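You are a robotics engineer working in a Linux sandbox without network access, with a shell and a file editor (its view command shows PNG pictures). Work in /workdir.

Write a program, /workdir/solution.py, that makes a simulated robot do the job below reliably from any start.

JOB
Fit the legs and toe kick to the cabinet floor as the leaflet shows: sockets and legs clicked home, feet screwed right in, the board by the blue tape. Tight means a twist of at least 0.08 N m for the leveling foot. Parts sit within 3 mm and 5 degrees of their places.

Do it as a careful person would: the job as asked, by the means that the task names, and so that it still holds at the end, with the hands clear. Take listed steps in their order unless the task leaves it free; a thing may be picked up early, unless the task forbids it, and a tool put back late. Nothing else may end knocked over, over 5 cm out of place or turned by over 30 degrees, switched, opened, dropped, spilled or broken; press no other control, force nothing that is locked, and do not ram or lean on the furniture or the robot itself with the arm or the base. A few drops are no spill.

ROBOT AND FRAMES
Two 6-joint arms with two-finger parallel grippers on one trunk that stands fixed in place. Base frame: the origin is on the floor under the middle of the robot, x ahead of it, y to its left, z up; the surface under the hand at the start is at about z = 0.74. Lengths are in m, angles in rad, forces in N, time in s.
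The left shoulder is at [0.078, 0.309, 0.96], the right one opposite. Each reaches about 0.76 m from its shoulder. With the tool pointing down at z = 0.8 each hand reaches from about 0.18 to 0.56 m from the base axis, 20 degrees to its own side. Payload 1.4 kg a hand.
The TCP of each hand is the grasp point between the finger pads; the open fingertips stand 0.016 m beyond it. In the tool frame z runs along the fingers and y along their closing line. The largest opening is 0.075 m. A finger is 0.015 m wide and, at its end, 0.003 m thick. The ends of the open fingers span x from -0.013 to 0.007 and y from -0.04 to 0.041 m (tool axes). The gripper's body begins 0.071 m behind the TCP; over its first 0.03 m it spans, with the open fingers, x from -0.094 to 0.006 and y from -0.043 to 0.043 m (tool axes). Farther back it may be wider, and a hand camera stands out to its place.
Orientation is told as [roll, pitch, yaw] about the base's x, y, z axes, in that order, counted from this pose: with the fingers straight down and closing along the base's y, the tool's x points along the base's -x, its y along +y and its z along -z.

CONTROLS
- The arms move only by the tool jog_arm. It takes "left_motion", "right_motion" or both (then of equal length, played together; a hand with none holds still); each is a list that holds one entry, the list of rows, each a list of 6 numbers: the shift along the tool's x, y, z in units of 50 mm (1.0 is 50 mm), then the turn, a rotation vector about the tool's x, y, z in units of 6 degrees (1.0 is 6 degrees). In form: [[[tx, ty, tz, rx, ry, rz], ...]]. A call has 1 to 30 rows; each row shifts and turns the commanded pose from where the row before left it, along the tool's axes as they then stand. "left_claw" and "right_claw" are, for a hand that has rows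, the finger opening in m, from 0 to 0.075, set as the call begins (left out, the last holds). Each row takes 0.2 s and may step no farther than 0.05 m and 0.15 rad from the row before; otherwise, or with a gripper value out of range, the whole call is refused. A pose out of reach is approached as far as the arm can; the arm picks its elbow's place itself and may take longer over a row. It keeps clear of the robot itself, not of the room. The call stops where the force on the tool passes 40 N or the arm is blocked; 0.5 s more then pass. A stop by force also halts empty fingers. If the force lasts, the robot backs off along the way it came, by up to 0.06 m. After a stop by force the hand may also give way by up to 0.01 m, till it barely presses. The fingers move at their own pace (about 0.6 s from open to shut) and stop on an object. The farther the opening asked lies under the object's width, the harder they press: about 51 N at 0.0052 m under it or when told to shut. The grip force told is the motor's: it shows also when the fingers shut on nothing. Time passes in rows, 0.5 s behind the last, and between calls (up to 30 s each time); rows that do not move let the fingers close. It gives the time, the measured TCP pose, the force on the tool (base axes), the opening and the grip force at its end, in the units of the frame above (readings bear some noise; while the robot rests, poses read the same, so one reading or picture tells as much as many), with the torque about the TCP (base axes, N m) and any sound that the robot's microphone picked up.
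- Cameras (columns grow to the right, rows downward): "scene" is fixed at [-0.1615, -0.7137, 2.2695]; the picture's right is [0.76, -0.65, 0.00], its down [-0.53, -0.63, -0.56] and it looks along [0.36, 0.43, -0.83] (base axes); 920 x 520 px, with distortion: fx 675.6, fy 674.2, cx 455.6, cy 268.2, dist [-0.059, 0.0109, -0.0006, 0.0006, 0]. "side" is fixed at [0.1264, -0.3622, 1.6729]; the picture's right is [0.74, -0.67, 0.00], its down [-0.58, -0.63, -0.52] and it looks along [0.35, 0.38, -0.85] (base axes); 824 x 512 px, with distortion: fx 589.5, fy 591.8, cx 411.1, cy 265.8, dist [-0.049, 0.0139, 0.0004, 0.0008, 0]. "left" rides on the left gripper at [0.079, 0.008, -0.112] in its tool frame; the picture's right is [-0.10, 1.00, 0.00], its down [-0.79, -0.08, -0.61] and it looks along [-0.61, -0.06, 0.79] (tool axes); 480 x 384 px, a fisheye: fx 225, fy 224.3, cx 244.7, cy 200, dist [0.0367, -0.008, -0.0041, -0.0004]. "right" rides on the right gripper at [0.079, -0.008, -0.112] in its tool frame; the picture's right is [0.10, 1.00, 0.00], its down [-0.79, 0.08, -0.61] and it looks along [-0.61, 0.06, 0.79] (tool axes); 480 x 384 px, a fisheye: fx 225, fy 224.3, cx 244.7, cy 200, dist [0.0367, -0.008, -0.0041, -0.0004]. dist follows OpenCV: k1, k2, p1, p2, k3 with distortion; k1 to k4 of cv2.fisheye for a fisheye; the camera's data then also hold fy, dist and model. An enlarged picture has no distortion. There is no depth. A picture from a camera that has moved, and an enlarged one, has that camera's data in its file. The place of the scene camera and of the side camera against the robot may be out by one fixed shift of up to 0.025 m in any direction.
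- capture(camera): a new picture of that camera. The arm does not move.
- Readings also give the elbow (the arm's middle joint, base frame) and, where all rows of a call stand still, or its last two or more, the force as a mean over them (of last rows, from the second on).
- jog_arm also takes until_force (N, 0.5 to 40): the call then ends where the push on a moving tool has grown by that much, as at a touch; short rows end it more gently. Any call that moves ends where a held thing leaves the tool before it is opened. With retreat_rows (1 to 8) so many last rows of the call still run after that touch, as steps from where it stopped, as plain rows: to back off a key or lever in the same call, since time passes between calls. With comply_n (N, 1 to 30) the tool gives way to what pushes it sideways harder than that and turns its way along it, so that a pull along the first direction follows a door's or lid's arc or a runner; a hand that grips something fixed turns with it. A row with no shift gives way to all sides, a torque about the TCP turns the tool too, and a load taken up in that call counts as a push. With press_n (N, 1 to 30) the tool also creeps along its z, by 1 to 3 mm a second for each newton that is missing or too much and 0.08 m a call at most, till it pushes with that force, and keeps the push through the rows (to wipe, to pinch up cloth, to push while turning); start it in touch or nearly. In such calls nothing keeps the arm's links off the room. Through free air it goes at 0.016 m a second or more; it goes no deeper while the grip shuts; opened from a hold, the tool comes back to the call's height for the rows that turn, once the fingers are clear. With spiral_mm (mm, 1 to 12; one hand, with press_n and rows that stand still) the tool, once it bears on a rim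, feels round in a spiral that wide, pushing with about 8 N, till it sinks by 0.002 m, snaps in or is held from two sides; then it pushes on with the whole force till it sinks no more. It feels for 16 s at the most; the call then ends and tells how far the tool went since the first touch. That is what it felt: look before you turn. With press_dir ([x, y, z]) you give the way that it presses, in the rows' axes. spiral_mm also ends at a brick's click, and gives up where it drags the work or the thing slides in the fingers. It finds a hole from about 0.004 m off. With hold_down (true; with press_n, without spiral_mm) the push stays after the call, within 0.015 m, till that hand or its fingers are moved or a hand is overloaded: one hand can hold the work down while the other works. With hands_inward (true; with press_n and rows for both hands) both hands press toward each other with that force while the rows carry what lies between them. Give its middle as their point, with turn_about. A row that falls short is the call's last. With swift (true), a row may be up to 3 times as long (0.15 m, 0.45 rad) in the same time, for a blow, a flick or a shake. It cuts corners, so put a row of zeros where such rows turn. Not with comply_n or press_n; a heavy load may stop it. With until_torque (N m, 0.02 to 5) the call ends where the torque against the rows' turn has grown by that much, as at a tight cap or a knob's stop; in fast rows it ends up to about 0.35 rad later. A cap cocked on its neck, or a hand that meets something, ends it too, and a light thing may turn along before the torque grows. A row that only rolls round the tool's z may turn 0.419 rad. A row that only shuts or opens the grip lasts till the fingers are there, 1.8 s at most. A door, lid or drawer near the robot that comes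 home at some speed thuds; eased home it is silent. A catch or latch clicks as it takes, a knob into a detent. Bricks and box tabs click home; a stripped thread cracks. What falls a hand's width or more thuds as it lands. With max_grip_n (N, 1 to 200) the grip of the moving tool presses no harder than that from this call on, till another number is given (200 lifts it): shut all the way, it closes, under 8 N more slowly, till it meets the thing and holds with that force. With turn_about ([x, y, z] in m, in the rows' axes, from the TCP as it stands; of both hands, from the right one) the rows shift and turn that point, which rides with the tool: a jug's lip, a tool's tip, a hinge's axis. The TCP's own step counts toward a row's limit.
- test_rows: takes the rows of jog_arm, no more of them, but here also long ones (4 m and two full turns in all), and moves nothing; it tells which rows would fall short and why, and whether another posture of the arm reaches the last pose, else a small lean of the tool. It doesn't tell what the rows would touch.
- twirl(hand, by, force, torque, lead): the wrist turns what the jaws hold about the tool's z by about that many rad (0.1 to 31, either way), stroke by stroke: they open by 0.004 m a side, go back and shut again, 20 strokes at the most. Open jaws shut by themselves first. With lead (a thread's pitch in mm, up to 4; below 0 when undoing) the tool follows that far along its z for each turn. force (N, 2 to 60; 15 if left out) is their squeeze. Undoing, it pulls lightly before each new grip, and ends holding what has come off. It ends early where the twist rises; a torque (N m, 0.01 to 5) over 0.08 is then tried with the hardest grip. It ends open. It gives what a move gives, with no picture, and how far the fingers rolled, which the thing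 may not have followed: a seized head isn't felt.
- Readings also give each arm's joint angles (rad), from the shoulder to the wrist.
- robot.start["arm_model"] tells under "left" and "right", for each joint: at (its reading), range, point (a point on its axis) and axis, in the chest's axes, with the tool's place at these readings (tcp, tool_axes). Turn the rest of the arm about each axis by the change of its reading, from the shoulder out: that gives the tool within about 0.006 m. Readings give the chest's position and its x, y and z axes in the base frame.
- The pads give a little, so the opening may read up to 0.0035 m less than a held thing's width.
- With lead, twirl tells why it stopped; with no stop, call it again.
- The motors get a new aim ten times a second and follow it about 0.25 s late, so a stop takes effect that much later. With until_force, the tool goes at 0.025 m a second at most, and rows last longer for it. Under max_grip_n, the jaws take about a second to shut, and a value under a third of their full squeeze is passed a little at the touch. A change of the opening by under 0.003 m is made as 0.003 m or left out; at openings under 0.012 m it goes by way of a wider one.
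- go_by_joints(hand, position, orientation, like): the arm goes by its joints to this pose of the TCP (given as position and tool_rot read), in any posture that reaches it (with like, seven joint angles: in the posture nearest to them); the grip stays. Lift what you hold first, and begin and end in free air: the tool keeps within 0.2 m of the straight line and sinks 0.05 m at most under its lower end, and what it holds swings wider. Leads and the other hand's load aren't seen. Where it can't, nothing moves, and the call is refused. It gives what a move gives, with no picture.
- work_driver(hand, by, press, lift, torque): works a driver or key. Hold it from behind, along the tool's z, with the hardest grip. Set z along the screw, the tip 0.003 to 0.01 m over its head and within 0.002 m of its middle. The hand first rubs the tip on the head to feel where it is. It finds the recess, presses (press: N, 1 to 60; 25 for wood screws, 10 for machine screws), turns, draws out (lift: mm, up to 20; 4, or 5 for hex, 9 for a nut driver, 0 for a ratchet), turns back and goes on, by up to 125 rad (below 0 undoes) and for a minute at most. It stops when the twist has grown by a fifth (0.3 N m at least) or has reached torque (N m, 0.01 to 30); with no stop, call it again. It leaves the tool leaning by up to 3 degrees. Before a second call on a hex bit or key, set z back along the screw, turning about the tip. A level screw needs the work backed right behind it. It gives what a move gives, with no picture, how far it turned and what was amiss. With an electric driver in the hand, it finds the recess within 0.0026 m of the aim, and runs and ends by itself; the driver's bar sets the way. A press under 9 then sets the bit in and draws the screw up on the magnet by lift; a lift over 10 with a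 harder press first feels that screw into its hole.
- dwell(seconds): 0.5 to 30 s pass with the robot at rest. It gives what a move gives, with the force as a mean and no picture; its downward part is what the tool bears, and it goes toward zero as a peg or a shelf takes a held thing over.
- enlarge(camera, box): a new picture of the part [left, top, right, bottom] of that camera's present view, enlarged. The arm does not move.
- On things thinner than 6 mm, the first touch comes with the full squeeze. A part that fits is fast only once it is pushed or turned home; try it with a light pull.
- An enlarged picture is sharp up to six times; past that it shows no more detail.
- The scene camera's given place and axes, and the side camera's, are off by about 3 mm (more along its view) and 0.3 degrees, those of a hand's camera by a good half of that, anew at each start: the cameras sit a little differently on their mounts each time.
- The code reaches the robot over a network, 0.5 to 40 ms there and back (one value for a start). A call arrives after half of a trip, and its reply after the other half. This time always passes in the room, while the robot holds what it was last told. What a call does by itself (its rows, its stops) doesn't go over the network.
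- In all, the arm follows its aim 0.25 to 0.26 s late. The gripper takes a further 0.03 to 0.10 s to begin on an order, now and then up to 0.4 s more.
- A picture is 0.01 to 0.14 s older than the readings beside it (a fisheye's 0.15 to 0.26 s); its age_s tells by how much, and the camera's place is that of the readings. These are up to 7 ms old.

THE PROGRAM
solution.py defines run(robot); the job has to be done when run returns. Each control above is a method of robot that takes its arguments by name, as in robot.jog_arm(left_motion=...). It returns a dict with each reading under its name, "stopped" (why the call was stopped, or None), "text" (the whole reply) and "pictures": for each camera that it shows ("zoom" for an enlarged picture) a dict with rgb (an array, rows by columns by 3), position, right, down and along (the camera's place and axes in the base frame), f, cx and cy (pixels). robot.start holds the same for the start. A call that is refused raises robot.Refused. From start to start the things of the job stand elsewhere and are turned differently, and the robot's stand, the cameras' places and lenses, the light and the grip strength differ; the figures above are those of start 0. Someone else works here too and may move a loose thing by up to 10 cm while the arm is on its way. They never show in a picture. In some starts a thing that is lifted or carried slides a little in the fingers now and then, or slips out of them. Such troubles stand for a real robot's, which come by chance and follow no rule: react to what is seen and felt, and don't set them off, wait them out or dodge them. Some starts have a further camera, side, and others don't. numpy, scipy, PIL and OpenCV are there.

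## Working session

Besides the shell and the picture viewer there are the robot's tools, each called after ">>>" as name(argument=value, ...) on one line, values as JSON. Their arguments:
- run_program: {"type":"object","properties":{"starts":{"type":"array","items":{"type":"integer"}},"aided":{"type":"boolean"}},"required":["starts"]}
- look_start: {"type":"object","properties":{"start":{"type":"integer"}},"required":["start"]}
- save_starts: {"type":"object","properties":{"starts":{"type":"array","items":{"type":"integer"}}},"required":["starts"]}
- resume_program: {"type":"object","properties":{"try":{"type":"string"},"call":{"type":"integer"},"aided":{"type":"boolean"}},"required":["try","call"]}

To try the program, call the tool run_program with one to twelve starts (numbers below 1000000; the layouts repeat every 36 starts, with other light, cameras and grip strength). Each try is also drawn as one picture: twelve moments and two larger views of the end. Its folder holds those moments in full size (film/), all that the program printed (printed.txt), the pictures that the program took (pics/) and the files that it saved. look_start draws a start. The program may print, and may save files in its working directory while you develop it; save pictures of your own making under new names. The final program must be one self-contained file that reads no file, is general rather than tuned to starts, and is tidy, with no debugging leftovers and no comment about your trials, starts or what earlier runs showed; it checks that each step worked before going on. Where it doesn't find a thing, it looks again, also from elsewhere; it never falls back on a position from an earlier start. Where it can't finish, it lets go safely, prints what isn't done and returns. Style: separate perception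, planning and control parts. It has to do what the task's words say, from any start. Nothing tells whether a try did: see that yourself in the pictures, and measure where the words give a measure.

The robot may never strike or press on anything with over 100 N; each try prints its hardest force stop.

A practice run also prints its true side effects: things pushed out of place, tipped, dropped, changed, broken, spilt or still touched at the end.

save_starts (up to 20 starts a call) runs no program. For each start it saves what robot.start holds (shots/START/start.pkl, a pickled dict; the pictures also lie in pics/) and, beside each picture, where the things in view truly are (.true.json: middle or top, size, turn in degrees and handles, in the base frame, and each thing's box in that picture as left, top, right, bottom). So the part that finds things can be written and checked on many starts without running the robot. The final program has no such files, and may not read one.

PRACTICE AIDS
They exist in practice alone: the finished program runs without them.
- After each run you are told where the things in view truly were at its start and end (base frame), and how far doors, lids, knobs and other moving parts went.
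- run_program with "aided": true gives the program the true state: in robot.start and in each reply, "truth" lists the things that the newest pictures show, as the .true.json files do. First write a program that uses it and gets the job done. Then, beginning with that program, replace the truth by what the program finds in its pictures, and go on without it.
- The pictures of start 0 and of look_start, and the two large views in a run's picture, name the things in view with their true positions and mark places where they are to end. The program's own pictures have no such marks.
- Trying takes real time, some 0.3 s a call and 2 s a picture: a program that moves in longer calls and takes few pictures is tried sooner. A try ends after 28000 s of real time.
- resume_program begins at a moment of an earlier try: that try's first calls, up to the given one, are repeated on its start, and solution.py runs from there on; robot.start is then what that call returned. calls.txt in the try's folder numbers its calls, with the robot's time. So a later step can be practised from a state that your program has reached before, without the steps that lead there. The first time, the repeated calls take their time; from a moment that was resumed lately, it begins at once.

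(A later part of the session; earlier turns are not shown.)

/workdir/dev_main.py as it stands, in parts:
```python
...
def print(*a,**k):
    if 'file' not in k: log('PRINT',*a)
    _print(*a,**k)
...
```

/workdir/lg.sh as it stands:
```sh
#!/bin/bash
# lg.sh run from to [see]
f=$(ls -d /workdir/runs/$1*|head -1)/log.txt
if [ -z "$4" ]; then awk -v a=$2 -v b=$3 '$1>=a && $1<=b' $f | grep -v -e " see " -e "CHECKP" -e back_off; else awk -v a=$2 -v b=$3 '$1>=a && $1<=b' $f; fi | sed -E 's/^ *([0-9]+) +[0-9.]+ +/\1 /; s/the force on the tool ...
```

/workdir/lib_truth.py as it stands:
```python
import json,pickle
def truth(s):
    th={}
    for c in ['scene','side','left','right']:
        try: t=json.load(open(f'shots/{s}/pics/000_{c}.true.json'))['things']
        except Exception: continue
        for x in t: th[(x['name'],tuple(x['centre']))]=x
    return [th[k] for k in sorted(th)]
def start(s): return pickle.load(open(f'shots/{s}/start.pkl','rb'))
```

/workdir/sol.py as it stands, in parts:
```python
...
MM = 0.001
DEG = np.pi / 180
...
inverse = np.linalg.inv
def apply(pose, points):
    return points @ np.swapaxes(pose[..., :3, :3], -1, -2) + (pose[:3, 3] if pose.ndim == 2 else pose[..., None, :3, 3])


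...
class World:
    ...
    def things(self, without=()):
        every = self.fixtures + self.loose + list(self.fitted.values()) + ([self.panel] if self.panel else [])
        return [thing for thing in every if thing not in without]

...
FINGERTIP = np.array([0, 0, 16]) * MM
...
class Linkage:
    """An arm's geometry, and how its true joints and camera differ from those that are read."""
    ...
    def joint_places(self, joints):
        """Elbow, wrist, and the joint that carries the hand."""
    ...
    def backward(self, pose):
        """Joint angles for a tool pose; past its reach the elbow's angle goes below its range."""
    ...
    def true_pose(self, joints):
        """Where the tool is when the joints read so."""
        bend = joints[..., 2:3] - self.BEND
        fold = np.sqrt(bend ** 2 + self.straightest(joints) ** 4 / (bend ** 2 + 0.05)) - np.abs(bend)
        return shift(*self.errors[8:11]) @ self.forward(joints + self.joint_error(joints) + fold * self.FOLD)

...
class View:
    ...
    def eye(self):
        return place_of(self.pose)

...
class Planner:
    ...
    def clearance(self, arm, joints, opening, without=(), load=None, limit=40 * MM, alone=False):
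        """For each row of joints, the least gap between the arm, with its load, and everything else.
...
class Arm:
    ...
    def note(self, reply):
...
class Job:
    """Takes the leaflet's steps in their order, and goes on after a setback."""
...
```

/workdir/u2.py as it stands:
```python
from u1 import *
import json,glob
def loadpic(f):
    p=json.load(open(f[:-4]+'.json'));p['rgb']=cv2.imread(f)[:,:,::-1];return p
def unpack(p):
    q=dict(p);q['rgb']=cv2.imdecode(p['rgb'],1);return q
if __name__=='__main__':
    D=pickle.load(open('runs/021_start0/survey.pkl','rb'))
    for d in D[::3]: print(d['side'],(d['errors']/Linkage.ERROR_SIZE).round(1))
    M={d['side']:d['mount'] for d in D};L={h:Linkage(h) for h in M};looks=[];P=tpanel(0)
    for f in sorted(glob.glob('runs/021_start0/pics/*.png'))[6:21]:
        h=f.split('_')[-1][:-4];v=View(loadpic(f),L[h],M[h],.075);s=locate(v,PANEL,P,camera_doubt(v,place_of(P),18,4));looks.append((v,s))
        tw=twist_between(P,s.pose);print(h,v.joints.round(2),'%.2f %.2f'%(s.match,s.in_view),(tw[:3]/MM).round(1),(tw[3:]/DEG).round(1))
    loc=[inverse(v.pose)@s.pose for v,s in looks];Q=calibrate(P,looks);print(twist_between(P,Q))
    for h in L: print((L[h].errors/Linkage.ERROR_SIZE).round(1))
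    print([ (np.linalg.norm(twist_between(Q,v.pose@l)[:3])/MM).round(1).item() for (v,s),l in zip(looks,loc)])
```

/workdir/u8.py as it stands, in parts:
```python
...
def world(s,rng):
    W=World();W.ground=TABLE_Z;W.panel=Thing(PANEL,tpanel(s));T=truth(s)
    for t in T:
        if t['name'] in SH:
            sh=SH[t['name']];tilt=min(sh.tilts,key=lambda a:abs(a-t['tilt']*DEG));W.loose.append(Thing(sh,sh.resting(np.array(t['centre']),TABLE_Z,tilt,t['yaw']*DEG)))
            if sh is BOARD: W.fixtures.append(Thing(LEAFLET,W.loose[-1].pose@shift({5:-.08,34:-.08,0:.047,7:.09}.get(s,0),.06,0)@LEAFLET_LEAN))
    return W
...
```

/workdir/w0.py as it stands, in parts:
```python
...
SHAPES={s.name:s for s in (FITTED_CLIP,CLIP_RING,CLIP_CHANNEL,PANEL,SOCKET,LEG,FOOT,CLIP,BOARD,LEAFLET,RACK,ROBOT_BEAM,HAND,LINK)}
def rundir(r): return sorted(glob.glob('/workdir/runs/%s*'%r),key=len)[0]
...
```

```bash
cd /workdir && cat mock.py | head -70; cat u1.py | head -40
```

```text
# kinematic mock: python mock.py "[layouts]" [verbose]
import sys,os,types,pickle,time
os.environ['OMP_NUM_THREADS']='1'
from lib_truth import truth
src=open('/workdir/sol.py').read()
M=types.ModuleType('m');sys.modules['m']=M;exec(compile(src,'sol.py','exec'),M.__dict__)
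from m import *
np.set_printoptions(precision=3,suppress=True,linewidth=200)
SH={'leg socket':SOCKET,'cabinet leg':LEG,'leveling foot':FOOT,'toe kick clip':CLIP,'toe kick board':BOARD}
START=pickle.load(open('/workdir/shots/0/start.pkl','rb'))
class Fake:
    Refused=KeyError
    def __init__(s):
        s.start=START;s.t=0;s.n=0;s.pics=0;s.arms={}
    def capture(s,camera): return {'pictures':START['pictures']}
    def jog_arm(s,**k):
        return {x:y for h in ('left','right') if h+'_motion' in k for x,y in s.one(h,k).items()}
    def one(s,h,k):
        a=s.arms[h];T=a.aim.copy();rows=k[h+'_motion'][0];assert len(rows)<=30
        for r in rows:
            assert np.linalg.norm(r[:3])<=1.0001 and np.linalg.norm(r[3:])*6*DEG<=.15
            S=shift(*np.array(r[:3])*.05);S[:3,:3]=Rotation.from_rotvec(np.array(r[3:])*6*DEG).as_matrix();T=T@S
        q=np.clip(a.linkage.backward(T),Linkage.LOW,Linkage.HIGH);T=a.linkage.forward(q);s.t+=.2*len(rows)+.5;s.n+=1
        return {h+'_position':T[:3,3],h+'_tool_rot':Rotation.from_matrix((T@FINGERS_DOWN)[:3,:3]).as_euler('xyz'),h+'_force':[0,0,0],h+'_wrist_torque':[0,0,0],h+'_width':(WID[0] if k.get(h+'_claw')==0 and 'max_grip_n' in k else k.get(h+'_claw',a.width)),'stopped':None}
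def view(s,point=None,radius=0):
    s.robot.pics+=1;v=type("V",(),dict(linkage=s.linkage,pose=s.linkage.camera_pose(s.joints,s.mount),eye=View.eye))();return v
Arm.view=view
def press(s,*a,**k): s.arm.clicks+=1
Plunge.press=press
_grip=Arm.grip
WID=[.04]
_pb=Fitter.take_board
def pb(s,m,g): WID[0]=.0119+.01*(m.thing.middle[0]>.61 and 'Bdraw' not in LINE);return _pb(s,m,g)
Fitter.take_board=pb
_sz=Fitter.seize
def sz(s,*a): WID[0]=.04;return _sz(s,*a)
Fitter.seize=sz
_glb=Scout.gauge_left_board;NG=[0]
def glb(s,a,b,all_round=False):
    _glb(s,a,b,all_round);return np.array([0,0,0,.2*(not any(x.startswith('Bsq') for x in LINE)),0,0])
Scout.gauge_left_board=glb
def grip(s,*a): _grip(s,*a);s.width=WID[0]
Arm.grip=grip;Arm.holds=lambda s,w:s.width==WID[0]
M.locate=lambda v,sh,g,c:Sighting(g.copy(),doubt(.2,.1),1,1,1)
M.refine=lambda v,sh,p,g,c:Sighting(g.copy(),doubt(.2,.1),1,1,1)
def ct(s,w,h): return wrap(2*DEG-max(0,s.world.turned[h]-1085*DEG))
Scout.clip_turn=ct
_h=Scout.height_of_fitted
def hf(s,arm,shape,hole,*a,**k):
    if shape is FOOT: s.world.fitted[shape,hole].pose=s.world.home(shape,hole)@shift(0,0,max(0,.009*(1-s.world.turned[hole]/(6*np.pi))))
    return _h(s,arm,shape,hole,*a,**k)
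Scout.height_of_fitted=hf
Crank.added_twist=property(lambda s:.2*(s.height==0 and len(s.twists)>28 or s.push==0 and s.height==0))
LOST=[]
_lose=World.lose
def lose(s,t): t.shape is BOARD or LOST.append(t);_lose(s,t)
Scout.find_board=lambda s,touched=0:s.world.at_hand(BOARD)[0]
_db=Fitter.draw_board
def db(s,*a): WID[0]=.012;return _db(s,*a)
Clamp.closure=0
Fitter.draw_board=db
World.lose=lose
def fm(s,*a,**k):
    s.world.loose+=LOST;LOST.clear();s.world.last_seen=None
Scout.find_missing=fm;Scout.look_into=lambda *a:None
LINE=[]
def note(cls,name,f):
    g=getattr(cls,name)
    def h(s,*a,**k):
        LINE.append(f(s,*a));return g(s,*a,**k)
from sol import *
import pickle,time
from lib_truth import *
np.set_printoptions(precision=4,suppress=True,linewidth=200)
def tool_pose(r,h):
    T=np.eye(4);T[:3,:3]=Rotation.from_euler('xyz',r[h+'_tool_rot']).as_matrix();T=T@FINGERS_DOWN;T[:3,3]=r[h+'_position'];return T
def cam_pose(p):
    T=np.eye(4);T[:3,:3]=Rotation.from_matrix(np.c_[p['right'],p['down'],p['along']]).as_matrix();T[:3,3]=p['position'];return T
def mkview(p,r,h,L=None):
    L=L or Linkage(h);T=tool_pose(r,h);return View(p,L,inverse(T)@cam_pose(p),r[h+"_width"])
def draw(v,items,k=1):
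    im=cv2.resize(v.rgb[:,:,::-1].astype(np.uint8),None,fx=k,fy=k,interpolation=cv2.INTER_CUBIC)
    cs,_=cv2.findContours(cv2.resize((v.open>0).astype(np.uint8),None,fx=k,fy=k,interpolation=cv2.INTER_NEAREST),cv2.RETR_LIST,cv2.CHAIN_APPROX_NONE);cv2.drawContours(im,cs,-1,(255,128,0),1)
    for sh,T,oth in items:
        o=Outline(v,sh,T,oth)
        for u,b in zip(o.pixels,o.border): cv2.circle(im,tuple((((u+.5)*k-.5)*16).astype(int).tolist()),14,(0,255,0) if b else (0,255,255),-1,cv2.LINE_AA,4)
    return im
def sheet(ims,n,name):
    h=max(i.shape[0] for i in ims);w=max(i.shape[1] for i in ims)
    ims=[cv2.copyMakeBorder(i,0,h-i.shape[0],0,w-i.shape[1],0) for i in ims];ims+=[ims[0]*0]*(-len(ims)%n)
    cv2.imwrite('/workdir/v/'+name+'.png',np.vstack([np.hstack(ims[i:i+n]) for i in range(0,len(ims),n)]))
def tpanel(s):
    f=[t for t in truth(s) if t['name']=='cabinet floor'][0];return shift(*f['centre'][:2],PANEL_Z)@turn('z',f['yaw']*DEG)
if __name__=='__main__':
    L=pickle.load(open('runs/007_start4/log.pkl','rb'));ims=[]
    for h,pc,Rc,r,p in L:
        v=mkview(p,r,h);g=tpanel(4);t=time.time()
        s=locate(v,PANEL,g,camera_doubt(v,place_of(g),15,3.5));tw=twist_between(g,s.pose)
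        print(h,'%.2f %.2f'%(s.match,s.in_view),(tw[:3]/MM).round(1),(tw[3:]/DEG).round(1),(np.sqrt(np.diag(s.covariance))/np.r_[[MM]*3,[DEG]*3]).round(2),'%.2fs'%(time.time()-t),(v.joints-np.array(r[h+'_joint angles'])[[0,1,3,4,5,6]]).round(3).__abs__().max())
        ims.append(draw(v,[(PANEL,s.pose,())]))
    sheet(ims[::3][:12],4,'a')
```

```bash
cd /workdir && cat > ld.py <<'E'
# offline state loader: job=load('063_start191',1271)
import sys,os,types,pickle
os.environ['OMP_NUM_THREADS']='1'
from w0 import *
import sol
def unflat(o,seen):
    if isinstance(o,list): return [unflat(v,seen) for v in o]
    if not isinstance(o,tuple): return o
    if o[0]=='SHAPE': return SHAPES[o[1]]
    if o[0]=='DICT': return {unflat(k,seen):unflat(v,seen) for k,v in o[1]}
    if o[0]=='TUP': return tuple(unflat(v,seen) for v in o[1])
    if o[2] not in seen: seen[o[2]]=getattr(sol,o[1])(**{k:unflat(v,seen) for k,v in o[3].items()})
    return seen[o[2]]
START=pickle.load(open('/workdir/shots/0/start.pkl','rb'))
class Fk:
    Refused=KeyError;start=START
    def capture(s,camera): return {'pictures':START['pictures']}
def load(r,n):
    S=pickle.load(open(rundir(r)+'/states.pkl','rb'));n=max(k for k in S if k<=n)
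    st=unflat(pickle.loads(S[n]),{});job=Job(Fk());job.world.__dict__.update(st['world'])
    for a,d in zip(job.arms,st['arms']):
        a.linkage.errors=d['linkage']
        for k in d:
            if k not in('robot','linkage','lens'): setattr(a,k,d[k])
    return job
def calls(r): return pickle.load(open(rundir(r)+'/calls.pkl','rb'))
def rows_of(c):
    k,side,aim,kw,rep,who=c;p=aim;out=[]
    for row in np.array(kw[side+'_motion'][0]):
        st=np.eye(4);st[:3,3]=row[:3]*.05;st[:3,:3]=Rotation.from_rotvec(row[3:]*6*DEG).as_matrix();p=p@st;out.append(p)
    return np.array(out)
def setarm(job,c):
    a=[a for a in job.arms if a.side==c[1]][0];a.note(c[4]);a.aim=a.read_pose;return a
E
cat > i1.py <<'E'
from ld import *
r='063_start191';job=load(r,1271);C={c[0]:c for c in calls(r)}
setarm(job,C[1293]);R=job.arms[1];P=job.world.panel.pose
print(R.linkage.errors/Linkage.ERROR_SIZE)
for n in (1294,1295):
  print(C[n][1],C[n][5]);rows=rows_of(C[n]);J=R.linkage.backward(rows)
  g=job.planner.clearance(R,J,0.0);g2=job.planner.clearance(R,J,.075)
  for j,a,b in zip(J,g,g2):
    T=inverse(P)@R.linkage.true_pose(j);print((apply(T,FINGERTIP)/MM).round(0),T[:3,2].round(2),T[:3,0].round(2),'%.1f %.1f'%(a/MM,b/MM))
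  print(C[n][4])
E
python i1.py
```

```text
[ 0.0842  0.4189  0.0003 -1.1102  0.0268  1.3006  0.4194 -0.096  -0.6504 -0.2428  0.0677 -0.1458  0.68    0.1093 -0.6057 -0.5837 -0.0754]
right travel
[275.  30. 298.] [-0.61  0.18 -0.78] [ 0.72 -0.3  -0.63] 40.0 40.0
[288.  14. 319.] [-0.61  0.18 -0.78] [ 0.72 -0.3  -0.63] 40.0 40.0
[301.  -3. 340.] [-0.61  0.18 -0.78] [ 0.72 -0.3  -0.63] 40.0 40.0
[313. -15. 355.] [-0.6   0.18 -0.78] [ 0.72 -0.28 -0.63] 40.0 40.0
[312.  -3. 354.] [-0.58  0.22 -0.79] [ 0.77 -0.18 -0.61] 40.0 40.0
[311.   9. 353.] [-0.55  0.25 -0.79] [ 0.81 -0.08 -0.59] 40.0 40.0
[310.  21. 354.] [-0.53  0.29 -0.8 ] [ 0.84  0.02 -0.55] 40.0 40.0
[309.  32. 355.] [-0.5   0.32 -0.8 ] [ 0.86  0.11 -0.5 ] 40.0 40.0
[307.  43. 357.] [-0.48  0.36 -0.8 ] [ 0.88  0.21 -0.43] 40.0 40.0
[305.  54. 360.] [-0.45  0.39 -0.8 ] [ 0.89  0.29 -0.36] 40.0 40.0
[302.  65. 364.] [-0.43  0.43 -0.79] [ 0.89  0.37 -0.28] 40.0 40.0
[299.  74. 368.] [-0.4   0.47 -0.79] [ 0.88  0.44 -0.19] 40.0 40.0
[295.  84. 374.] [-0.38  0.5  -0.78] [ 0.86  0.5  -0.09] 40.0 40.0
[291.  92. 379.] [-0.35  0.54 -0.77] [0.83 0.55 0.01] 40.0 40.0
[287. 100. 385.] [-0.32  0.57 -0.75] [0.8  0.6  0.11] 40.0 40.0
[282. 107. 392.] [-0.3   0.61 -0.74] [0.75 0.63 0.21] 40.0 40.0
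[276. 113. 395.] [-0.27  0.64 -0.72] [0.7  0.64 0.3 ] 40.0 40.0
[259. 115. 370.] [-0.27  0.62 -0.74] [0.73 0.63 0.27] 40.0 40.0
[243. 115. 343.] [-0.26  0.61 -0.75] [0.76 0.61 0.23] 40.0 40.0
[229. 114. 317.] [-0.25  0.59 -0.77] [0.79 0.59 0.2 ] 40.0 40.0
[214. 111. 289.] [-0.24  0.58 -0.78] [0.81 0.56 0.17] 40.0 40.0
[201. 107. 262.] [-0.23  0.57 -0.79] [0.84 0.53 0.14] 40.0 40.0
[189. 102. 235.] [-0.22  0.55 -0.8 ] [0.86 0.5  0.11] 40.0 40.0
[178.  95. 207.] [-0.21  0.54 -0.81] [0.88 0.47 0.09] 40.0 40.0
[168.  87. 179.] [-0.2   0.53 -0.82] [0.9  0.44 0.07] 40.0 40.0
[160.  78. 153.] [-0.18  0.52 -0.83] [0.91 0.4  0.05] 40.0 32.3
[155.  72. 136.] [-0.18  0.52 -0.84] [0.92 0.38 0.04] 34.6 19.3
[151.  67. 122.] [-0.17  0.51 -0.84] [0.93 0.36 0.03] 21.1 15.7
[148.  61. 108.] [-0.16  0.51 -0.85] [0.94 0.34 0.02] 7.4 20.1
[146.  56.  96.] [-0.16  0.5  -0.85] [0.94 0.33 0.02] -4.6 16.5
{'stopped': None, 'right_position': [0.4438, 0.1146, 0.8742], 'right_tool_rot': [-0.511, 0.119, 1.983], 'right_force': [-0.2, 1.9, 5.6], 'right_wrist_torque': [0.0, 0.02, 0.07], 'right_width': 0.0, 'right_gripper_force': 40.8, 'right_joint angles': [0.995, 1.005, 0.0, 0.883, 0.867, 1.936, -1.091], 'right_elbow': [0.1919, -0.096, 1.1009], "right joints allow a turn about the tool's z of": [3.142, -0.873]}
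right travel
[144.  53.  88.] [-0.15  0.5  -0.85] [0.95 0.32 0.01] -3.8 8.5
[143.  50.  81.] [-0.15  0.5  -0.85] [0.95 0.31 0.01] 2.7 1.1
[141.  47.  74.] [-0.15  0.5  -0.86] [0.96 0.3  0.01] 6.6 -6.3
[140.  43.  66.] [-0.14  0.49 -0.86] [0.96 0.28 0.  ] 13.3 -6.1
[139.  40.  59.] [-0.14  0.49 -0.86] [0.96 0.27 0.  ] 13.3 -4.3
[138.  36.  52.] [-0.14  0.49 -0.86] [ 0.96  0.26 -0.  ] 5.8 -2.8
[138.  35.  44.] [-0.13  0.49 -0.86] [ 0.97  0.26 -0.  ] -0.3 -0.4
[138.  35.  36.] [-0.13  0.49 -0.86] [ 0.97  0.26 -0.  ] -3.3 -3.3
[138.  35.  28.] [-0.13  0.49 -0.86] [ 0.97  0.26 -0.  ] -3.5 -3.5
[138.  35.  28.] [-0.13  0.49 -0.86] [ 0.97  0.26 -0.  ] -3.5 -3.5
[138.  35.  28.] [-0.13  0.49 -0.86] [ 0.97  0.26 -0.  ] -3.5 -3.5
{'stopped': None, 'right_position': [0.4493, 0.1217, 0.8596], 'right_tool_rot': [-0.703, 0.208, 1.838], 'right_force': [-13.0, -6.6, 33.0], 'right_mean force': [-13.44, -6.13, 34.54], 'right_wrist_torque': [0.18, -0.14, 0.08], 'right_width': 0.0, 'right_gripper_force': 40.3, 'right_joint angles': [1.045, 1.075, 0.0, 0.913, 0.716, 2.173, -1.007], 'right_elbow': [0.187, -0.082, 1.0859], "right joints allow a turn about the tool's z of": [3.142, -1.047]}
```

```bash
cd /workdir && cat >> i1.py <<'E'
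j=J[-1:]
print('alone',job.planner.clearance(R,j,0.0,alone=True))
for t in job.world.things(): print(t.shape.name,(apply(inverse(P),t.middle)/MM).round(0),job.planner.clearance(R,j,0.0,[x for x in job.world.things() if x is not t],alone=True))
L=job.arms[0];print(L.joints,apply(inverse(P),L.linkage.joint_places(L.joints))/MM,apply(inverse(P),R.linkage.joint_places(j[0]))/MM,(inverse(P)@L.pose).round(2))
E
python i1.py | tail -36; python w0.py 063_start191 "[547,548]" 2 500 >/dev/null; ls runs/063_start191/film | head -20
```

```text
[138.  36.  52.] [-0.14  0.49 -0.86] [ 0.96  0.26 -0.  ] 5.8 -2.8
[138.  35.  44.] [-0.13  0.49 -0.86] [ 0.97  0.26 -0.  ] -0.3 -0.4
[138.  35.  36.] [-0.13  0.49 -0.86] [ 0.97  0.26 -0.  ] -3.3 -3.3
[138.  35.  28.] [-0.13  0.49 -0.86] [ 0.97  0.26 -0.  ] -3.5 -3.5
[138.  35.  28.] [-0.13  0.49 -0.86] [ 0.97  0.26 -0.  ] -3.5 -3.5
[138.  35.  28.] [-0.13  0.49 -0.86] [ 0.97  0.26 -0.  ] -3.5 -3.5
{'stopped': None, 'right_position': [0.4493, 0.1217, 0.8596], 'right_tool_rot': [-0.703, 0.208, 1.838], 'right_force': [-13.0, -6.6, 33.0], 'right_mean force': [-13.44, -6.13, 34.54], 'right_wrist_torque': [0.18, -0.14, 0.08], 'right_width': 0.0, 'right_gripper_force': 40.3, 'right_joint angles': [1.045, 1.075, 0.0, 0.913, 0.716, 2.173, -1.007], 'right_elbow': [0.187, -0.082, 1.0859], "right joints allow a turn about the tool's z of": [3.142, -1.047]}
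alone [-0.0035]
robot [ 274. -350.  426.] [0.04]
leaflet [-54. 381.  90.] [0.04]
rack [-267.   28.   -9.] [0.04]
rack [279.  28. -11.] [0.04]
board [  1. 121.  52.] [0.04]
socket [155.  79.   9.] [0.021]
socket [-156.   78.    9.] [0.04]
socket [155. -78.   9.] [0.04]
socket [-155.  -78.    9.] [0.04]
clip [154.  77.  20.] [0.0163]
clip [-155.   76.   20.] [0.04]
leg [155.  78.  45.] [0.0255]
leg [-156.   78.   45.] [0.04]
leg [155. -78.  45.] [0.0069]
leg [-156.  -78.   45.] [0.04]
foot [155.  77.  82.] [0.0282]
foot [-155.   77.   82.] [0.04]
foot [155. -78.  81.] [-0.0035]
foot [-155.  -79.   81.] [0.04]
cabinet floor [-0. -0. -9.] [0.0273]
[-0.6318  0.5618  2.1394  0.1608  1.1601  1.2757] [[-120.3552 -186.0087  426.1183]
 [-214.2668  -57.1953  230.6375]
 [-226.5738  -40.5451  159.4889]] [[ 352.5166 -188.6122  317.7167]
 [ 141.4389  -63.7509  258.7177]
 [ 120.4536  -51.4348  188.7267]] [[ 0.95  0.29  0.13 -0.17]
 [ 0.19 -0.85  0.49  0.04]
 [ 0.25 -0.44 -0.86  0.03]
 [ 0.    0.    0.    1.  ]]
00_0s.png
01_88s.png
02_145s.png
03_299s.png
04_606s.png
05_831s.png
06_1135s.png
07_1402s.png
08_1919s.png
09_2632s.png
10_2922s.png
11_3308s.png
```

```bash
cd /workdir && ./lg.sh 063_start207 785 840 1 | cut -c1-170
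```

```text
785 see #362 panel m0.85 d0.85 v0.13 [1.8 -0.6 -0.6][0.0 -0.1 -0.1]
786 see #363 leg m0.23 d0.23 v0.48 [2.0 -3.9 -0.3][2.9 1.4 -0.0]
786 gauge > [-3.0 -3.0 22.9][-0.1 0.5 0.0] rl0.0 T:c(-1 11 20 t0 y1) s(0 -1 9 t0 y-15) l(0 -1 45 t0 y-137) f(-16 -3 105 t4 y-153)
788 see #364 panel m0.89 d0.89 v0.11 [0.2 0.4 0.4][0.0 0.0 -0.1]
789 see #365 leg m0.20 d0.20 v0.54 [0.7 -1.9 -0.3][1.3 0.5 -0.0]
789 gauge > [-0.0 -0.9 27.3][-0.2 0.6 0.0] rl0.0 T:c(-1 11 20 t0 y1) s(0 -1 9 t0 y-15) l(0 -1 45 t0 y-137) f(-19 0 110 t4 y-153)
790 go > 11.3/0N d 6.6 off[2.9 2.3 0.0][0.7 -0.7 -0.0] F[1. 0. 1.] T[-0.03 -0.01 0. ]
791 go > 6.6/5N wig d 5.1 off[0.1 -1.0 -0.0][0.0 -0.0 -0.0] F[-1. -1. 3.] T[ 0.03 -0.07 -0.02]
792 go > 5.1/5N d 4.9 off[-0.7 -1.7 -0.0][-0.2 0.1 -0.0] F[-2. -2. 2.] T[ 0.01 -0.11 -0.02]
793 go > 12.3/0N d 6.5 off[2.8 1.0 -0.0][0.5 -0.4 -0.1] F[2. 3. 1.] T[-0.05 0.04 -0.02]
794 go > -5.7/0N d -12.5 off[1.9 1.9 0.0][0.8 -0.6 -0.0] F[-2. -2. 0.] T[ 0. -0.02 0. ]
796 see #366 foot m0.80 d0.80 v0.76 [0.3 -0.1 -0.2][0.1 -0.3 -0.0]
796 see #366 foot m0.80 d0.80 v0.76 [0.4 0.1 -0.2][-0.0 -0.4 -0.0]
797 see #367 panel m0.93 d0.93 v0.10 [-0.1 8.2 4.1][0.8 0.2 -0.5]
798 see #368 foot m0.77 d0.77 v0.75 [0.3 -0.3 -0.3][0.1 -0.1 -0.0]
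798 see #368 foot m0.78 d0.78 v0.76 [0.5 0.1 -0.3][-0.0 -0.3 -0.0]
798 see #368 leg m0.14 d0.14 v0.67 [0.1 1.0 0.1][-0.6 0.3 -0.0]
798 gauge > [0.2 -6.5 48.6][0.9 0.4 0.0] rl0.0 T:c(-1 11 20 t0 y1) s(0 -1 9 t0 y-16) l(0 -1 45 t0 y-137) f(-20 3 127 t3 y-153)
800 see #369 panel m0.91 d0.91 v0.11 [0.3 -0.9 -0.3][-0.1 0.0 -0.2]
801 see #370 leg m0.18 d0.18 v0.65 [-0.4 0.9 0.1][-0.6 -0.4 -0.0]
801 gauge > [-2.7 0.2 31.3][0.3 0.2 0.0] rl0.0 T:c(-1 11 20 t0 y1) s(0 -1 9 t0 y-16) l(0 -1 45 t0 y-137)
803 see #371 panel m0.83 d0.83 v0.11 [0.8 -2.2 -0.6][-0.2 -0.0 -0.3]
804 see #372 leg m0.27 d0.27 v0.55 [0.6 0.2 0.2][-0.1 0.4 0.0]
804 gauge > [-2.3 0.3 28.5][0.2 0.4 0.0] rl0.0 T:c(-1 11 20 t0 y1) s(0 -1 9 t0 y-16) l(0 -1 45 t0 y-137)
806 see #373 panel m0.85 d0.85 v0.12 [1.3 0.4 1.0][0.1 -0.1 -0.0]
807 see #374 leg m0.25 d0.25 v0.52 [0.4 0.0 0.1][-0.1 0.3 0.0]
807 gauge > [-1.1 -0.3 25.4][0.3 0.3 0.0] rl0.0 T:c(-1 11 20 t0 y1) s(0 -1 9 t0 y-16) l(0 -1 45 t0 y-137)
809 see #375 panel m0.91 d0.91 v0.11 [-0.8 0.2 -0.4][0.0 0.1 0.1]
810 see #376 leg m0.27 d0.27 v0.66 [-0.6 1.1 0.2][-0.8 -0.5 -0.0]
810 gauge > [-1.2 -1.3 31.9][0.3 0.2 0.0] rl0.0 T:c(-1 11 20 t0 y1) s(0 -1 9 t0 y-16) l(0 -1 45 t0 y-137)
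812 see #377 panel m0.83 d0.83 v0.12 [0.3 -0.5 -0.2][-0.0 -0.0 -0.1]
813 see #378 leg m0.25 d0.25 v0.52 [0.5 0.2 0.1][-0.2 0.4 0.0]
813 gauge > [-1.0 -1.1 25.6][0.1 0.4 0.0] rl0.0 T:c(-1 11 20 t0 y1) s(0 -1 9 t0 y-16) l(0 -1 45 t0 y-137) f(-24 2 104 t4 y-153)
814 go > 9.6/0N d 6.3 off[1.9 2.4 0.0][0.3 -0.2 0.2] F[-0. 0. 1.] T[0. 0.01 0.01]
815 go > 6.3/5N wig d 17.8 off[-8.2 -1.8 -0.0][-1.0 2.4 1.1] F[-2. 0. -0.] T[ 0.11 -0.04 -0.01]
816 go > 17.8/5N d 21.2 off[-3.1 2.5 0.0][0.2 1.0 1.2] F[0. 3. 5.] T[-0.06 -0.05 -0.03]
817 go > 10.6/0N d 8.1 off[1.6 0.9 0.0][0.2 -0.0 0.2] F[-2. -2. 0.] T[0.02 0.02 0.02]
818 go > 17.6/0N d 19.1 off[1.4 -0.3 -0.0][0.2 0.1 0.2] F[3. 4. -1.] T[ 0.03 0.02 -0.02]
819 go > 19.1/5N d 21.2 off[-0.8 0.4 0.0][-0.2 0.5 0.5] F[-3. -2. 3.] T[ 0.01 -0.05 0.06]
820 go > 21.2/5N d 21.3 off[1.4 1.1 0.0][0.3 -0.1 0.6] F[2. 3. 5.] T[-0.08 -0.03 0. ]
820 leave right left tape-side 0.0705 0.0090 0.0035 False
820 let_go right 0.0705
825 see #379 panel m0.86 d0.86 v0.09 [0.4 1.8 1.3][0.2 -0.1 0.1]
826 see #380 foot m0.48 d0.42 v0.44 [3.1 -7.5 -25.7][3.6 1.5 0.1]
826 PRINT Setback: the foot did not go right home.
826 back_off left
828 back_off right
831 check_panel
835 see #381 panel m0.92 d0.92 v0.70 [-1.4 -22.7 -0.2][-0.9 -0.1 0.2]
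835 check_panel > [459.3 23.1 757.8]-90.2
835 CHECKPOINT foot left tape-side
835 take left foot@[539.8 198.8 854.3]/1 c1.6 lean20 al20 final
837 see #382 foot m0.24 d0.24 v0.74 [0.9 -17.0 4.2][-0.3 -0.2 -0.3]
837 PRINT Setback: a foot is not where it was.
837 back_off left
839 back_off right
```

```bash
cd /workdir && ./lg.sh 063_start197 1195 1250 1 | cut -c1-170
```

```text
1195 grip > w 49.7
1197 see #598 foot m0.79 d0.79 v0.71 [0.8 0.8 0.3][-0.3 0.2 0.0]
1197 see #598 foot m0.79 d0.76 v0.72 [2.7 0.1 -0.8][-0.9 -0.8 -0.2]
1197 seat 0.0 True [-0.7 0.9 0.0][0.3 0.1 -0.1] T[1.0 -1.7 1.3] t0/1
1197 insert left left plain 1.2000
1200 see #599 foot m0.88 d0.78 v0.67 [2.1 -0.0 -0.3][0.1 0.0 -0.0]
1200 see #599 foot m0.88 d0.79 v0.67 [2.3 -0.8 0.1][-0.3 -0.0 -0.0]
1200 seat 0.22 True [0.9 -1.9 -0.1][-0.0 -0.1 0.0] T[-3.3 -5.3 -3.0] t1/1
1201 see #600 panel m0.95 d0.95 v0.32 [-0.2 6.9 0.0][0.5 0.3 -0.2]
1202 see #601 leg m0.91 d0.74 v0.48 [-0.6 0.4 0.1][-0.2 -0.3 -0.0]
1202 gauge > [3.4 -6.8 38.2][-1.0 -0.1 0.0] rl0.4 T:f(5 -2 117 t1 y55) l(1 -1 45 t0 y-129) s(1 -1 9 t0 y49)
1204 see #602 panel m0.97 d0.97 v0.30 [-0.0 -0.5 -0.2][-0.0 0.1 -0.1]
1205 see #603 leg m0.94 d0.89 v0.48 [-0.8 0.8 0.1][-0.7 -0.6 -0.0]
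1205 gauge > [1.2 0.6 29.6][0.8 0.3 0.0] rl0.9 T:f(-2 1 108 t0 y55) l(1 -1 45 t0 y-129) s(1 -1 9 t0 y49)
1207 see #604 panel m0.96 d0.96 v0.30 [0.1 0.2 -0.1][-0.0 -0.0 0.1]
1208 see #605 leg m0.92 d0.87 v0.48 [-0.8 0.8 0.1][-0.8 -0.6 -0.0]
1208 gauge > [-0.2 -0.8 27.7][-0.0 0.1 -0.0] rl1.0 T:f(-2 -1 107 t1 y56) l(1 -1 45 t0 y-129) s(1 -1 9 t0 y49)
1210 see #606 panel m0.98 d0.98 v0.30 [-0.1 -0.5 0.2][-0.0 0.0 -0.1]
1211 see #607 leg m0.97 d0.84 v0.48 [-0.7 0.6 0.1][-0.5 -0.5 -0.0]
1211 gauge > [-0.7 0.8 29.6][-0.3 0.1 -0.0] rl0.7 T:f(-3 -0 109 t1 y56) l(1 -1 45 t0 y-129) s(1 -1 9 t0 y49)
1212 go > 13.6/0N d 14.1 off[0.5 -2.5 0.0][-0.3 -0.3 -0.1] F[1. -0. 1.] T[-0.02 -0.02 0.03]
1213 !force 
1213 go > 21.6/0N d 19.1 off[0.6 -2.2 0.0][-0.3 -0.2 -0.1] F[-0. -1. 2.] T[0.05 0.05 0. ]
1214 go > 19.1/5N d 18.5 off[0.6 -2.9 0.0][0.3 -0.5 -0.1] F[0. 1. -1.] T[ 0.1 -0.02 0. ]
1215 go > 18.5/5N d 18.3 off[0.2 -3.5 0.0][0.1 -0.5 0.0] F[-0. -0. -2.] T[ 0.05 -0.02 0.03]
1216 go > 18.3/5N d 18.2 off[0.1 -3.7 0.0][0.1 -0.5 0.0] F[-0. -0. -1.] T[ 0.06 -0.02 0.04]
1217 go > 18.2/7N d 17.9 off[0.3 -4.3 0.0][-0.0 -0.6 -0.0] F[1. 2. 2.] T[ 0.08 -0.04 0.02]
1218 go > 17.9/7N d 17.9 off[0.3 -4.3 0.0][-0.0 -0.6 -0.0] F[1. 2. 2.] T[ 0.1 -0.01 0.03]
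1221 go > 13.1/7N wig d 12.2 off[1.2 -1.0 0.0][0.4 -0.4 -0.2] F[1. -1. -0.] T[ 0.04 0. -0.03]
1222 go > 12.2/7N d 12.2 off[1.2 -1.0 0.0][0.3 -0.5 -0.2] F[0. 0. -0.] T[ 0.08 0.02 -0.01]
1223 go > 12.2/5N d 11.9 off[0.7 -1.3 0.0][0.6 -0.4 -0.2] F[1. 3. -0.] T[ 0.01 0.01 -0.01]
1224 go > 11.9/10N d 11.1 off[1.5 -0.8 0.0][0.7 -0.5 -0.3] F[0. 1. -1.] T[0.08 0. 0. ]
1225 go > 11.1/10N d 11.1 off[1.5 -0.8 0.0][0.7 -0.5 -0.3] F[0. 0. -2.] T[0.09 0. 0. ]
1228 go > 5.9/7N wig d 7.4 off[-1.0 -4.4 0.0][-0.2 -0.3 -0.4] F[2. 2. -1.] T[ 0.03 -0.06 0.01]
1229 go > 7.4/7N d 8.7 off[-1.3 -4.5 -0.0][-0.1 -0.2 -0.2] F[2. 1. 2.] T[-0.01 -0.01 -0.01]
1230 go > 8.7/5N d 10.0 off[-1.0 -4.1 -0.0][-0.5 -0.1 -0.1] F[1. -1. -1.] T[ 0. -0.04 -0.05]
1231 go > 10.0/10N d 11.5 off[-0.4 -4.6 0.0][-0.4 -0.1 -0.4] F[1. 1. -0.] T[ 0.01 -0.06 0. ]
1232 go > 11.5/13N d 11.2 off[-1.0 -4.0 0.0][-0.4 -0.3 -0.2] F[3. 0. -1.] T[ 0.05 -0.03 0. ]
1233 go > 11.2/13N d 11.2 off[-0.9 -3.9 0.0][-0.3 -0.3 -0.2] F[1. 1. -1.] T[ 0.06 -0.05 -0.03]
1233 leave left left plain 0.0705 0.0090 0.0035 False
1233 let_go left 0.0705
1238 see #608 panel m1.00 d1.00 v0.23 [-0.0 0.1 0.7][0.0 -0.0 -0.1]
1239 see #609 foot m0.24 d0.24 v0.72 [4.6 0.0 0.5][-0.0 2.2 0.0]
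1239 PRINT Setback: the foot did not go right home.
1239 back_off left
1241 back_off right
1243 check_panel
1245 see #610 panel m0.96 d0.96 v0.61 [2.7 -6.5 -1.3][-0.4 -0.1 0.0]
1245 check_panel > [217.1 465.9 756.7]-46.7
1245 CHECKPOINT foot left plain
1245 take left foot@[52.0 531.1 849.4]/1 c1.0 lean10 al10 final
1247 see #611 foot m0.24 d0.18 v0.62 [-17.9 -10.4 -6.3][-0.4 0.6 -0.2]
1247 PRINT Setback: a foot is not where it was.
1247 back_off left
1249 back_off right
```

```bash
cd /workdir && ./lg.sh 063_start207 745 785 1 | cut -c1-170; python w0.py 063_start207 "[352,354,356,357,358,359,362,363,367,368,379,381]" 4 380
```

```text
746 see #340 foot m0.92 d0.86 v1.00 [-0.3 -0.6 -0.1][-0.3 -0.3 -0.0]
748 see #341 foot m0.77 d0.77 v1.00 [-0.8 -1.2 0.1][-0.2 0.0 -0.1]
748 close_in > [-0.2 0.2 0.1][0.2 0.1 -0.1]
749 grip > w 49.5
751 see #342 foot m0.95 d0.94 v0.79 [1.1 -0.2 0.9][-0.5 -2.6 0.1]
751 seat 0.0 True [-1.4 0.1 0.4][-0.1 -2.7 0.0] T[3.5 3.4 -1.3] t0/3
751 insert right left tape-side 1.2000
753 see #343 foot m0.81 d0.76 v0.79 [0.7 -0.2 0.4][-0.1 -0.1 -0.0]
753 see #343 foot m0.79 d0.78 v0.78 [-1.7 -2.4 0.4][-0.1 -0.2 -0.0]
754 see #344 panel m0.91 d0.91 v0.13 [-3.0 15.8 7.4][1.4 0.5 0.3]
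755 see #345 foot m0.91 d0.85 v0.72 [0.8 -0.3 0.3][-0.0 0.0 -0.0]
755 see #345 foot m0.88 d0.88 v0.71 [-1.2 -2.0 0.3][-0.0 -0.1 -0.0]
755 see #345 leg m0.26 d0.26 v0.60 [-0.1 0.1 0.1][0.0 -0.0 -0.0]
755 gauge > [2.1 -12.7 31.5][-1.4 -0.6 -0.0] rl0.0 T:c(-1 11 21 t0 y3) s(0 -1 9 t0 y-14) l(0 -1 46 t0 y-135) f(-1 -1 115 t4 y-154)
757 see #346 panel m0.90 d0.90 v0.12 [-1.4 1.2 0.1][-0.0 0.2 0.2]
758 see #347 foot m0.88 d0.82 v0.76 [0.9 -0.3 0.1][-0.1 -0.0 0.0]
758 see #347 foot m0.88 d0.82 v0.76 [1.2 0.1 0.1][-0.1 -0.0 0.0]
758 see #347 leg m0.27 d0.27 v0.64 [-0.4 -0.5 -0.2][0.3 -0.4 0.0]
758 gauge > [2.4 -3.6 30.7][-0.5 0.2 0.0] rl0.0 T:c(-1 11 21 t0 y3) s(0 -1 9 t0 y-14) l(0 -1 46 t0 y-135) f(-11 -1 115 t4 y-154)
760 see #348 panel m0.87 d0.87 v0.12 [0.2 0.6 0.8][-0.0 0.1 0.1]
761 see #349 foot m0.86 d0.80 v0.69 [0.5 -0.1 0.3][-0.1 -0.4 -0.0]
761 see #349 foot m0.85 d0.85 v0.64 [-4.3 -4.5 0.4][-0.8 -1.0 -0.1]
761 see #349 leg m0.27 d0.27 v0.53 [1.0 -0.2 0.1][0.1 0.8 0.0]
761 gauge > [-0.6 -1.3 26.5][-0.5 0.3 0.0] rl0.0 T:c(-1 11 21 t0 y3) s(0 -1 9 t0 y-14) l(0 -1 46 t0 y-135) f(-13 -3 110 t4 y-154)
763 see #350 panel m0.84 d0.84 v0.12 [0.5 -0.6 0.1][-0.1 0.0 -0.2]
764 see #351 leg m0.19 d0.19 v0.58 [3.1 -2.3 0.1][1.5 2.2 0.0]
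764 gauge > [0.2 -0.4 29.4][-0.3 0.2 0.0] rl0.0 T:c(-1 11 21 t0 y3) s(0 -1 9 t0 y-14) l(0 -1 46 t0 y-135) f(-15 -3 113 t4 y-154)
765 go > 13.4/0N d 9.1 off[2.8 3.8 0.1][0.9 -0.8 0.0] F[-2. -2. 1.] T[ 0.02 -0.03 0.02]
766 go > 9.1/5N wig d 8.1 off[1.2 2.4 0.0][0.4 -0.6 0.2] F[-3. -4. 4.] T[ 0.06 -0.09 -0.01]
767 go > 8.1/5N d 7.6 off[1.1 2.6 0.0][0.4 -0.6 0.2] F[1. 1. 5.] T[ 0.03 -0.11 0.02]
768 go > 14.4/0N d 9.3 off[3.7 4.4 0.1][1.4 -1.5 0.1] F[3. 3. 2.] T[-0.04 0.01 0. ]
769 go > -3.6/0N d -5.4 off[2.3 1.8 0.0][0.5 -0.6 0.1] F[-4. -4. -1.] T[ 0.01 -0.02 0. ]
770 see #352 panel m0.93 d0.93 v0.10 [-0.2 0.4 -0.2][0.1 -0.0 0.1]
771 see #353 foot m0.76 d0.73 v0.79 [-0.2 -0.6 -0.0][0.0 -0.0 0.0]
771 see #353 foot m0.77 d0.77 v0.78 [-1.2 -1.6 -0.0][0.3 0.0 0.0]
771 see #353 leg m0.20 d0.20 v0.67 [0.0 -1.1 -0.3][0.8 0.1 0.0]
771 gauge > [3.1 1.0 34.8][0.1 -0.4 -0.0] rl0.0 T:c(-1 11 20 t0 y1) s(0 -1 9 t0 y-15) l(0 -1 45 t0 y-137) f(-16 0 119 t3 y-153)
773 see #354 panel m0.86 d0.86 v0.13 [1.6 0.4 0.2][0.1 -0.1 0.0]
774 see #355 foot m0.85 d0.79 v0.67 [0.5 -0.8 1.0][0.3 0.2 0.0]
774 seat 0.4 True [-0.7 -0.9 -0.8][-0.2 -0.1 0.3] T[0.9 -0.2 -8.0] t4/2
774 see #355 leg m0.26 d0.26 v0.48 [0.7 -1.6 -0.2][1.2 0.4 -0.0]
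774 gauge > [-4.2 -4.3 25.2][-0.3 0.5 0.0] rl0.0 T:c(-1 11 20 t0 y1) s(0 -1 9 t0 y-15) l(0 -1 45 t0 y-137) f(-11 -5 109 t4 y-153)
776 see #356 panel m0.93 d0.93 v0.11 [-0.9 0.4 0.0][-0.1 0.2 0.0]
777 see #357 foot m0.90 d0.88 v0.76 [-1.1 -1.0 -0.8][-0.4 -0.3 0.0]
777 see #357 leg m0.23 d0.23 v0.69 [0.2 0.8 0.2][-0.6 0.1 -0.0]
777 gauge > [2.5 0.8 31.7][-0.1 0.1 0.0] rl0.0 T:c(-1 11 20 t0 y1) s(0 -1 9 t0 y-15) l(0 -1 45 t0 y-137) f(-17 0 114 t4 y-153)
779 see #358 panel m0.82 d0.82 v0.12 [0.3 -0.4 0.0][-0.0 -0.0 0.0]
780 see #359 foot m0.85 d0.79 v0.66 [0.1 0.2 -0.7][0.0 0.2 -0.0]
780 see #359 foot m0.88 d0.88 v0.65 [-2.1 -2.6 -0.7][0.2 0.1 0.0]
780 seat 0.4 True [2.6 -0.4 -2.2][-0.1 -0.1 0.1] T[1.3 3.2 -8.5] t4/2
780 see #359 leg m0.19 d0.19 v0.53 [2.4 -4.9 -0.3][3.7 1.7 -0.0]
780 gauge > [-3.1 -3.8 26.2][-0.1 0.5 0.0] rl0.0 T:c(-1 11 20 t0 y1) s(0 -1 9 t0 y-15) l(0 -1 45 t0 y-137) f(-15 -4 109 t4 y-153)
782 see #360 panel m0.90 d0.90 v0.10 [-0.5 0.3 -0.2][0.0 0.0 0.0]
783 see #361 foot m0.69 d0.69 v0.76 [0.1 -0.2 -0.2][0.6 -0.6 -0.0]
783 see #361 foot m0.73 d0.73 v0.76 [-0.0 -0.3 -0.2][0.3 -0.5 -0.0]
783 see #361 leg m0.21 d0.21 v0.67 [-1.0 -0.7 -0.3][0.5 -0.8 -0.0]
783 gauge > [2.9 1.3 33.6][0.5 -0.2 -0.0] rl0.0 T:c(-1 11 20 t0 y1) s(0 -1 9 t0 y-15) l(0 -1 45 t0 y-137) f(-20 2 117 t3 y-153)
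785 see #362 panel m0.85 d0.85 v0.13 [1.8 -0.6 -0.6][0.0 -0.1 -0.1]
```

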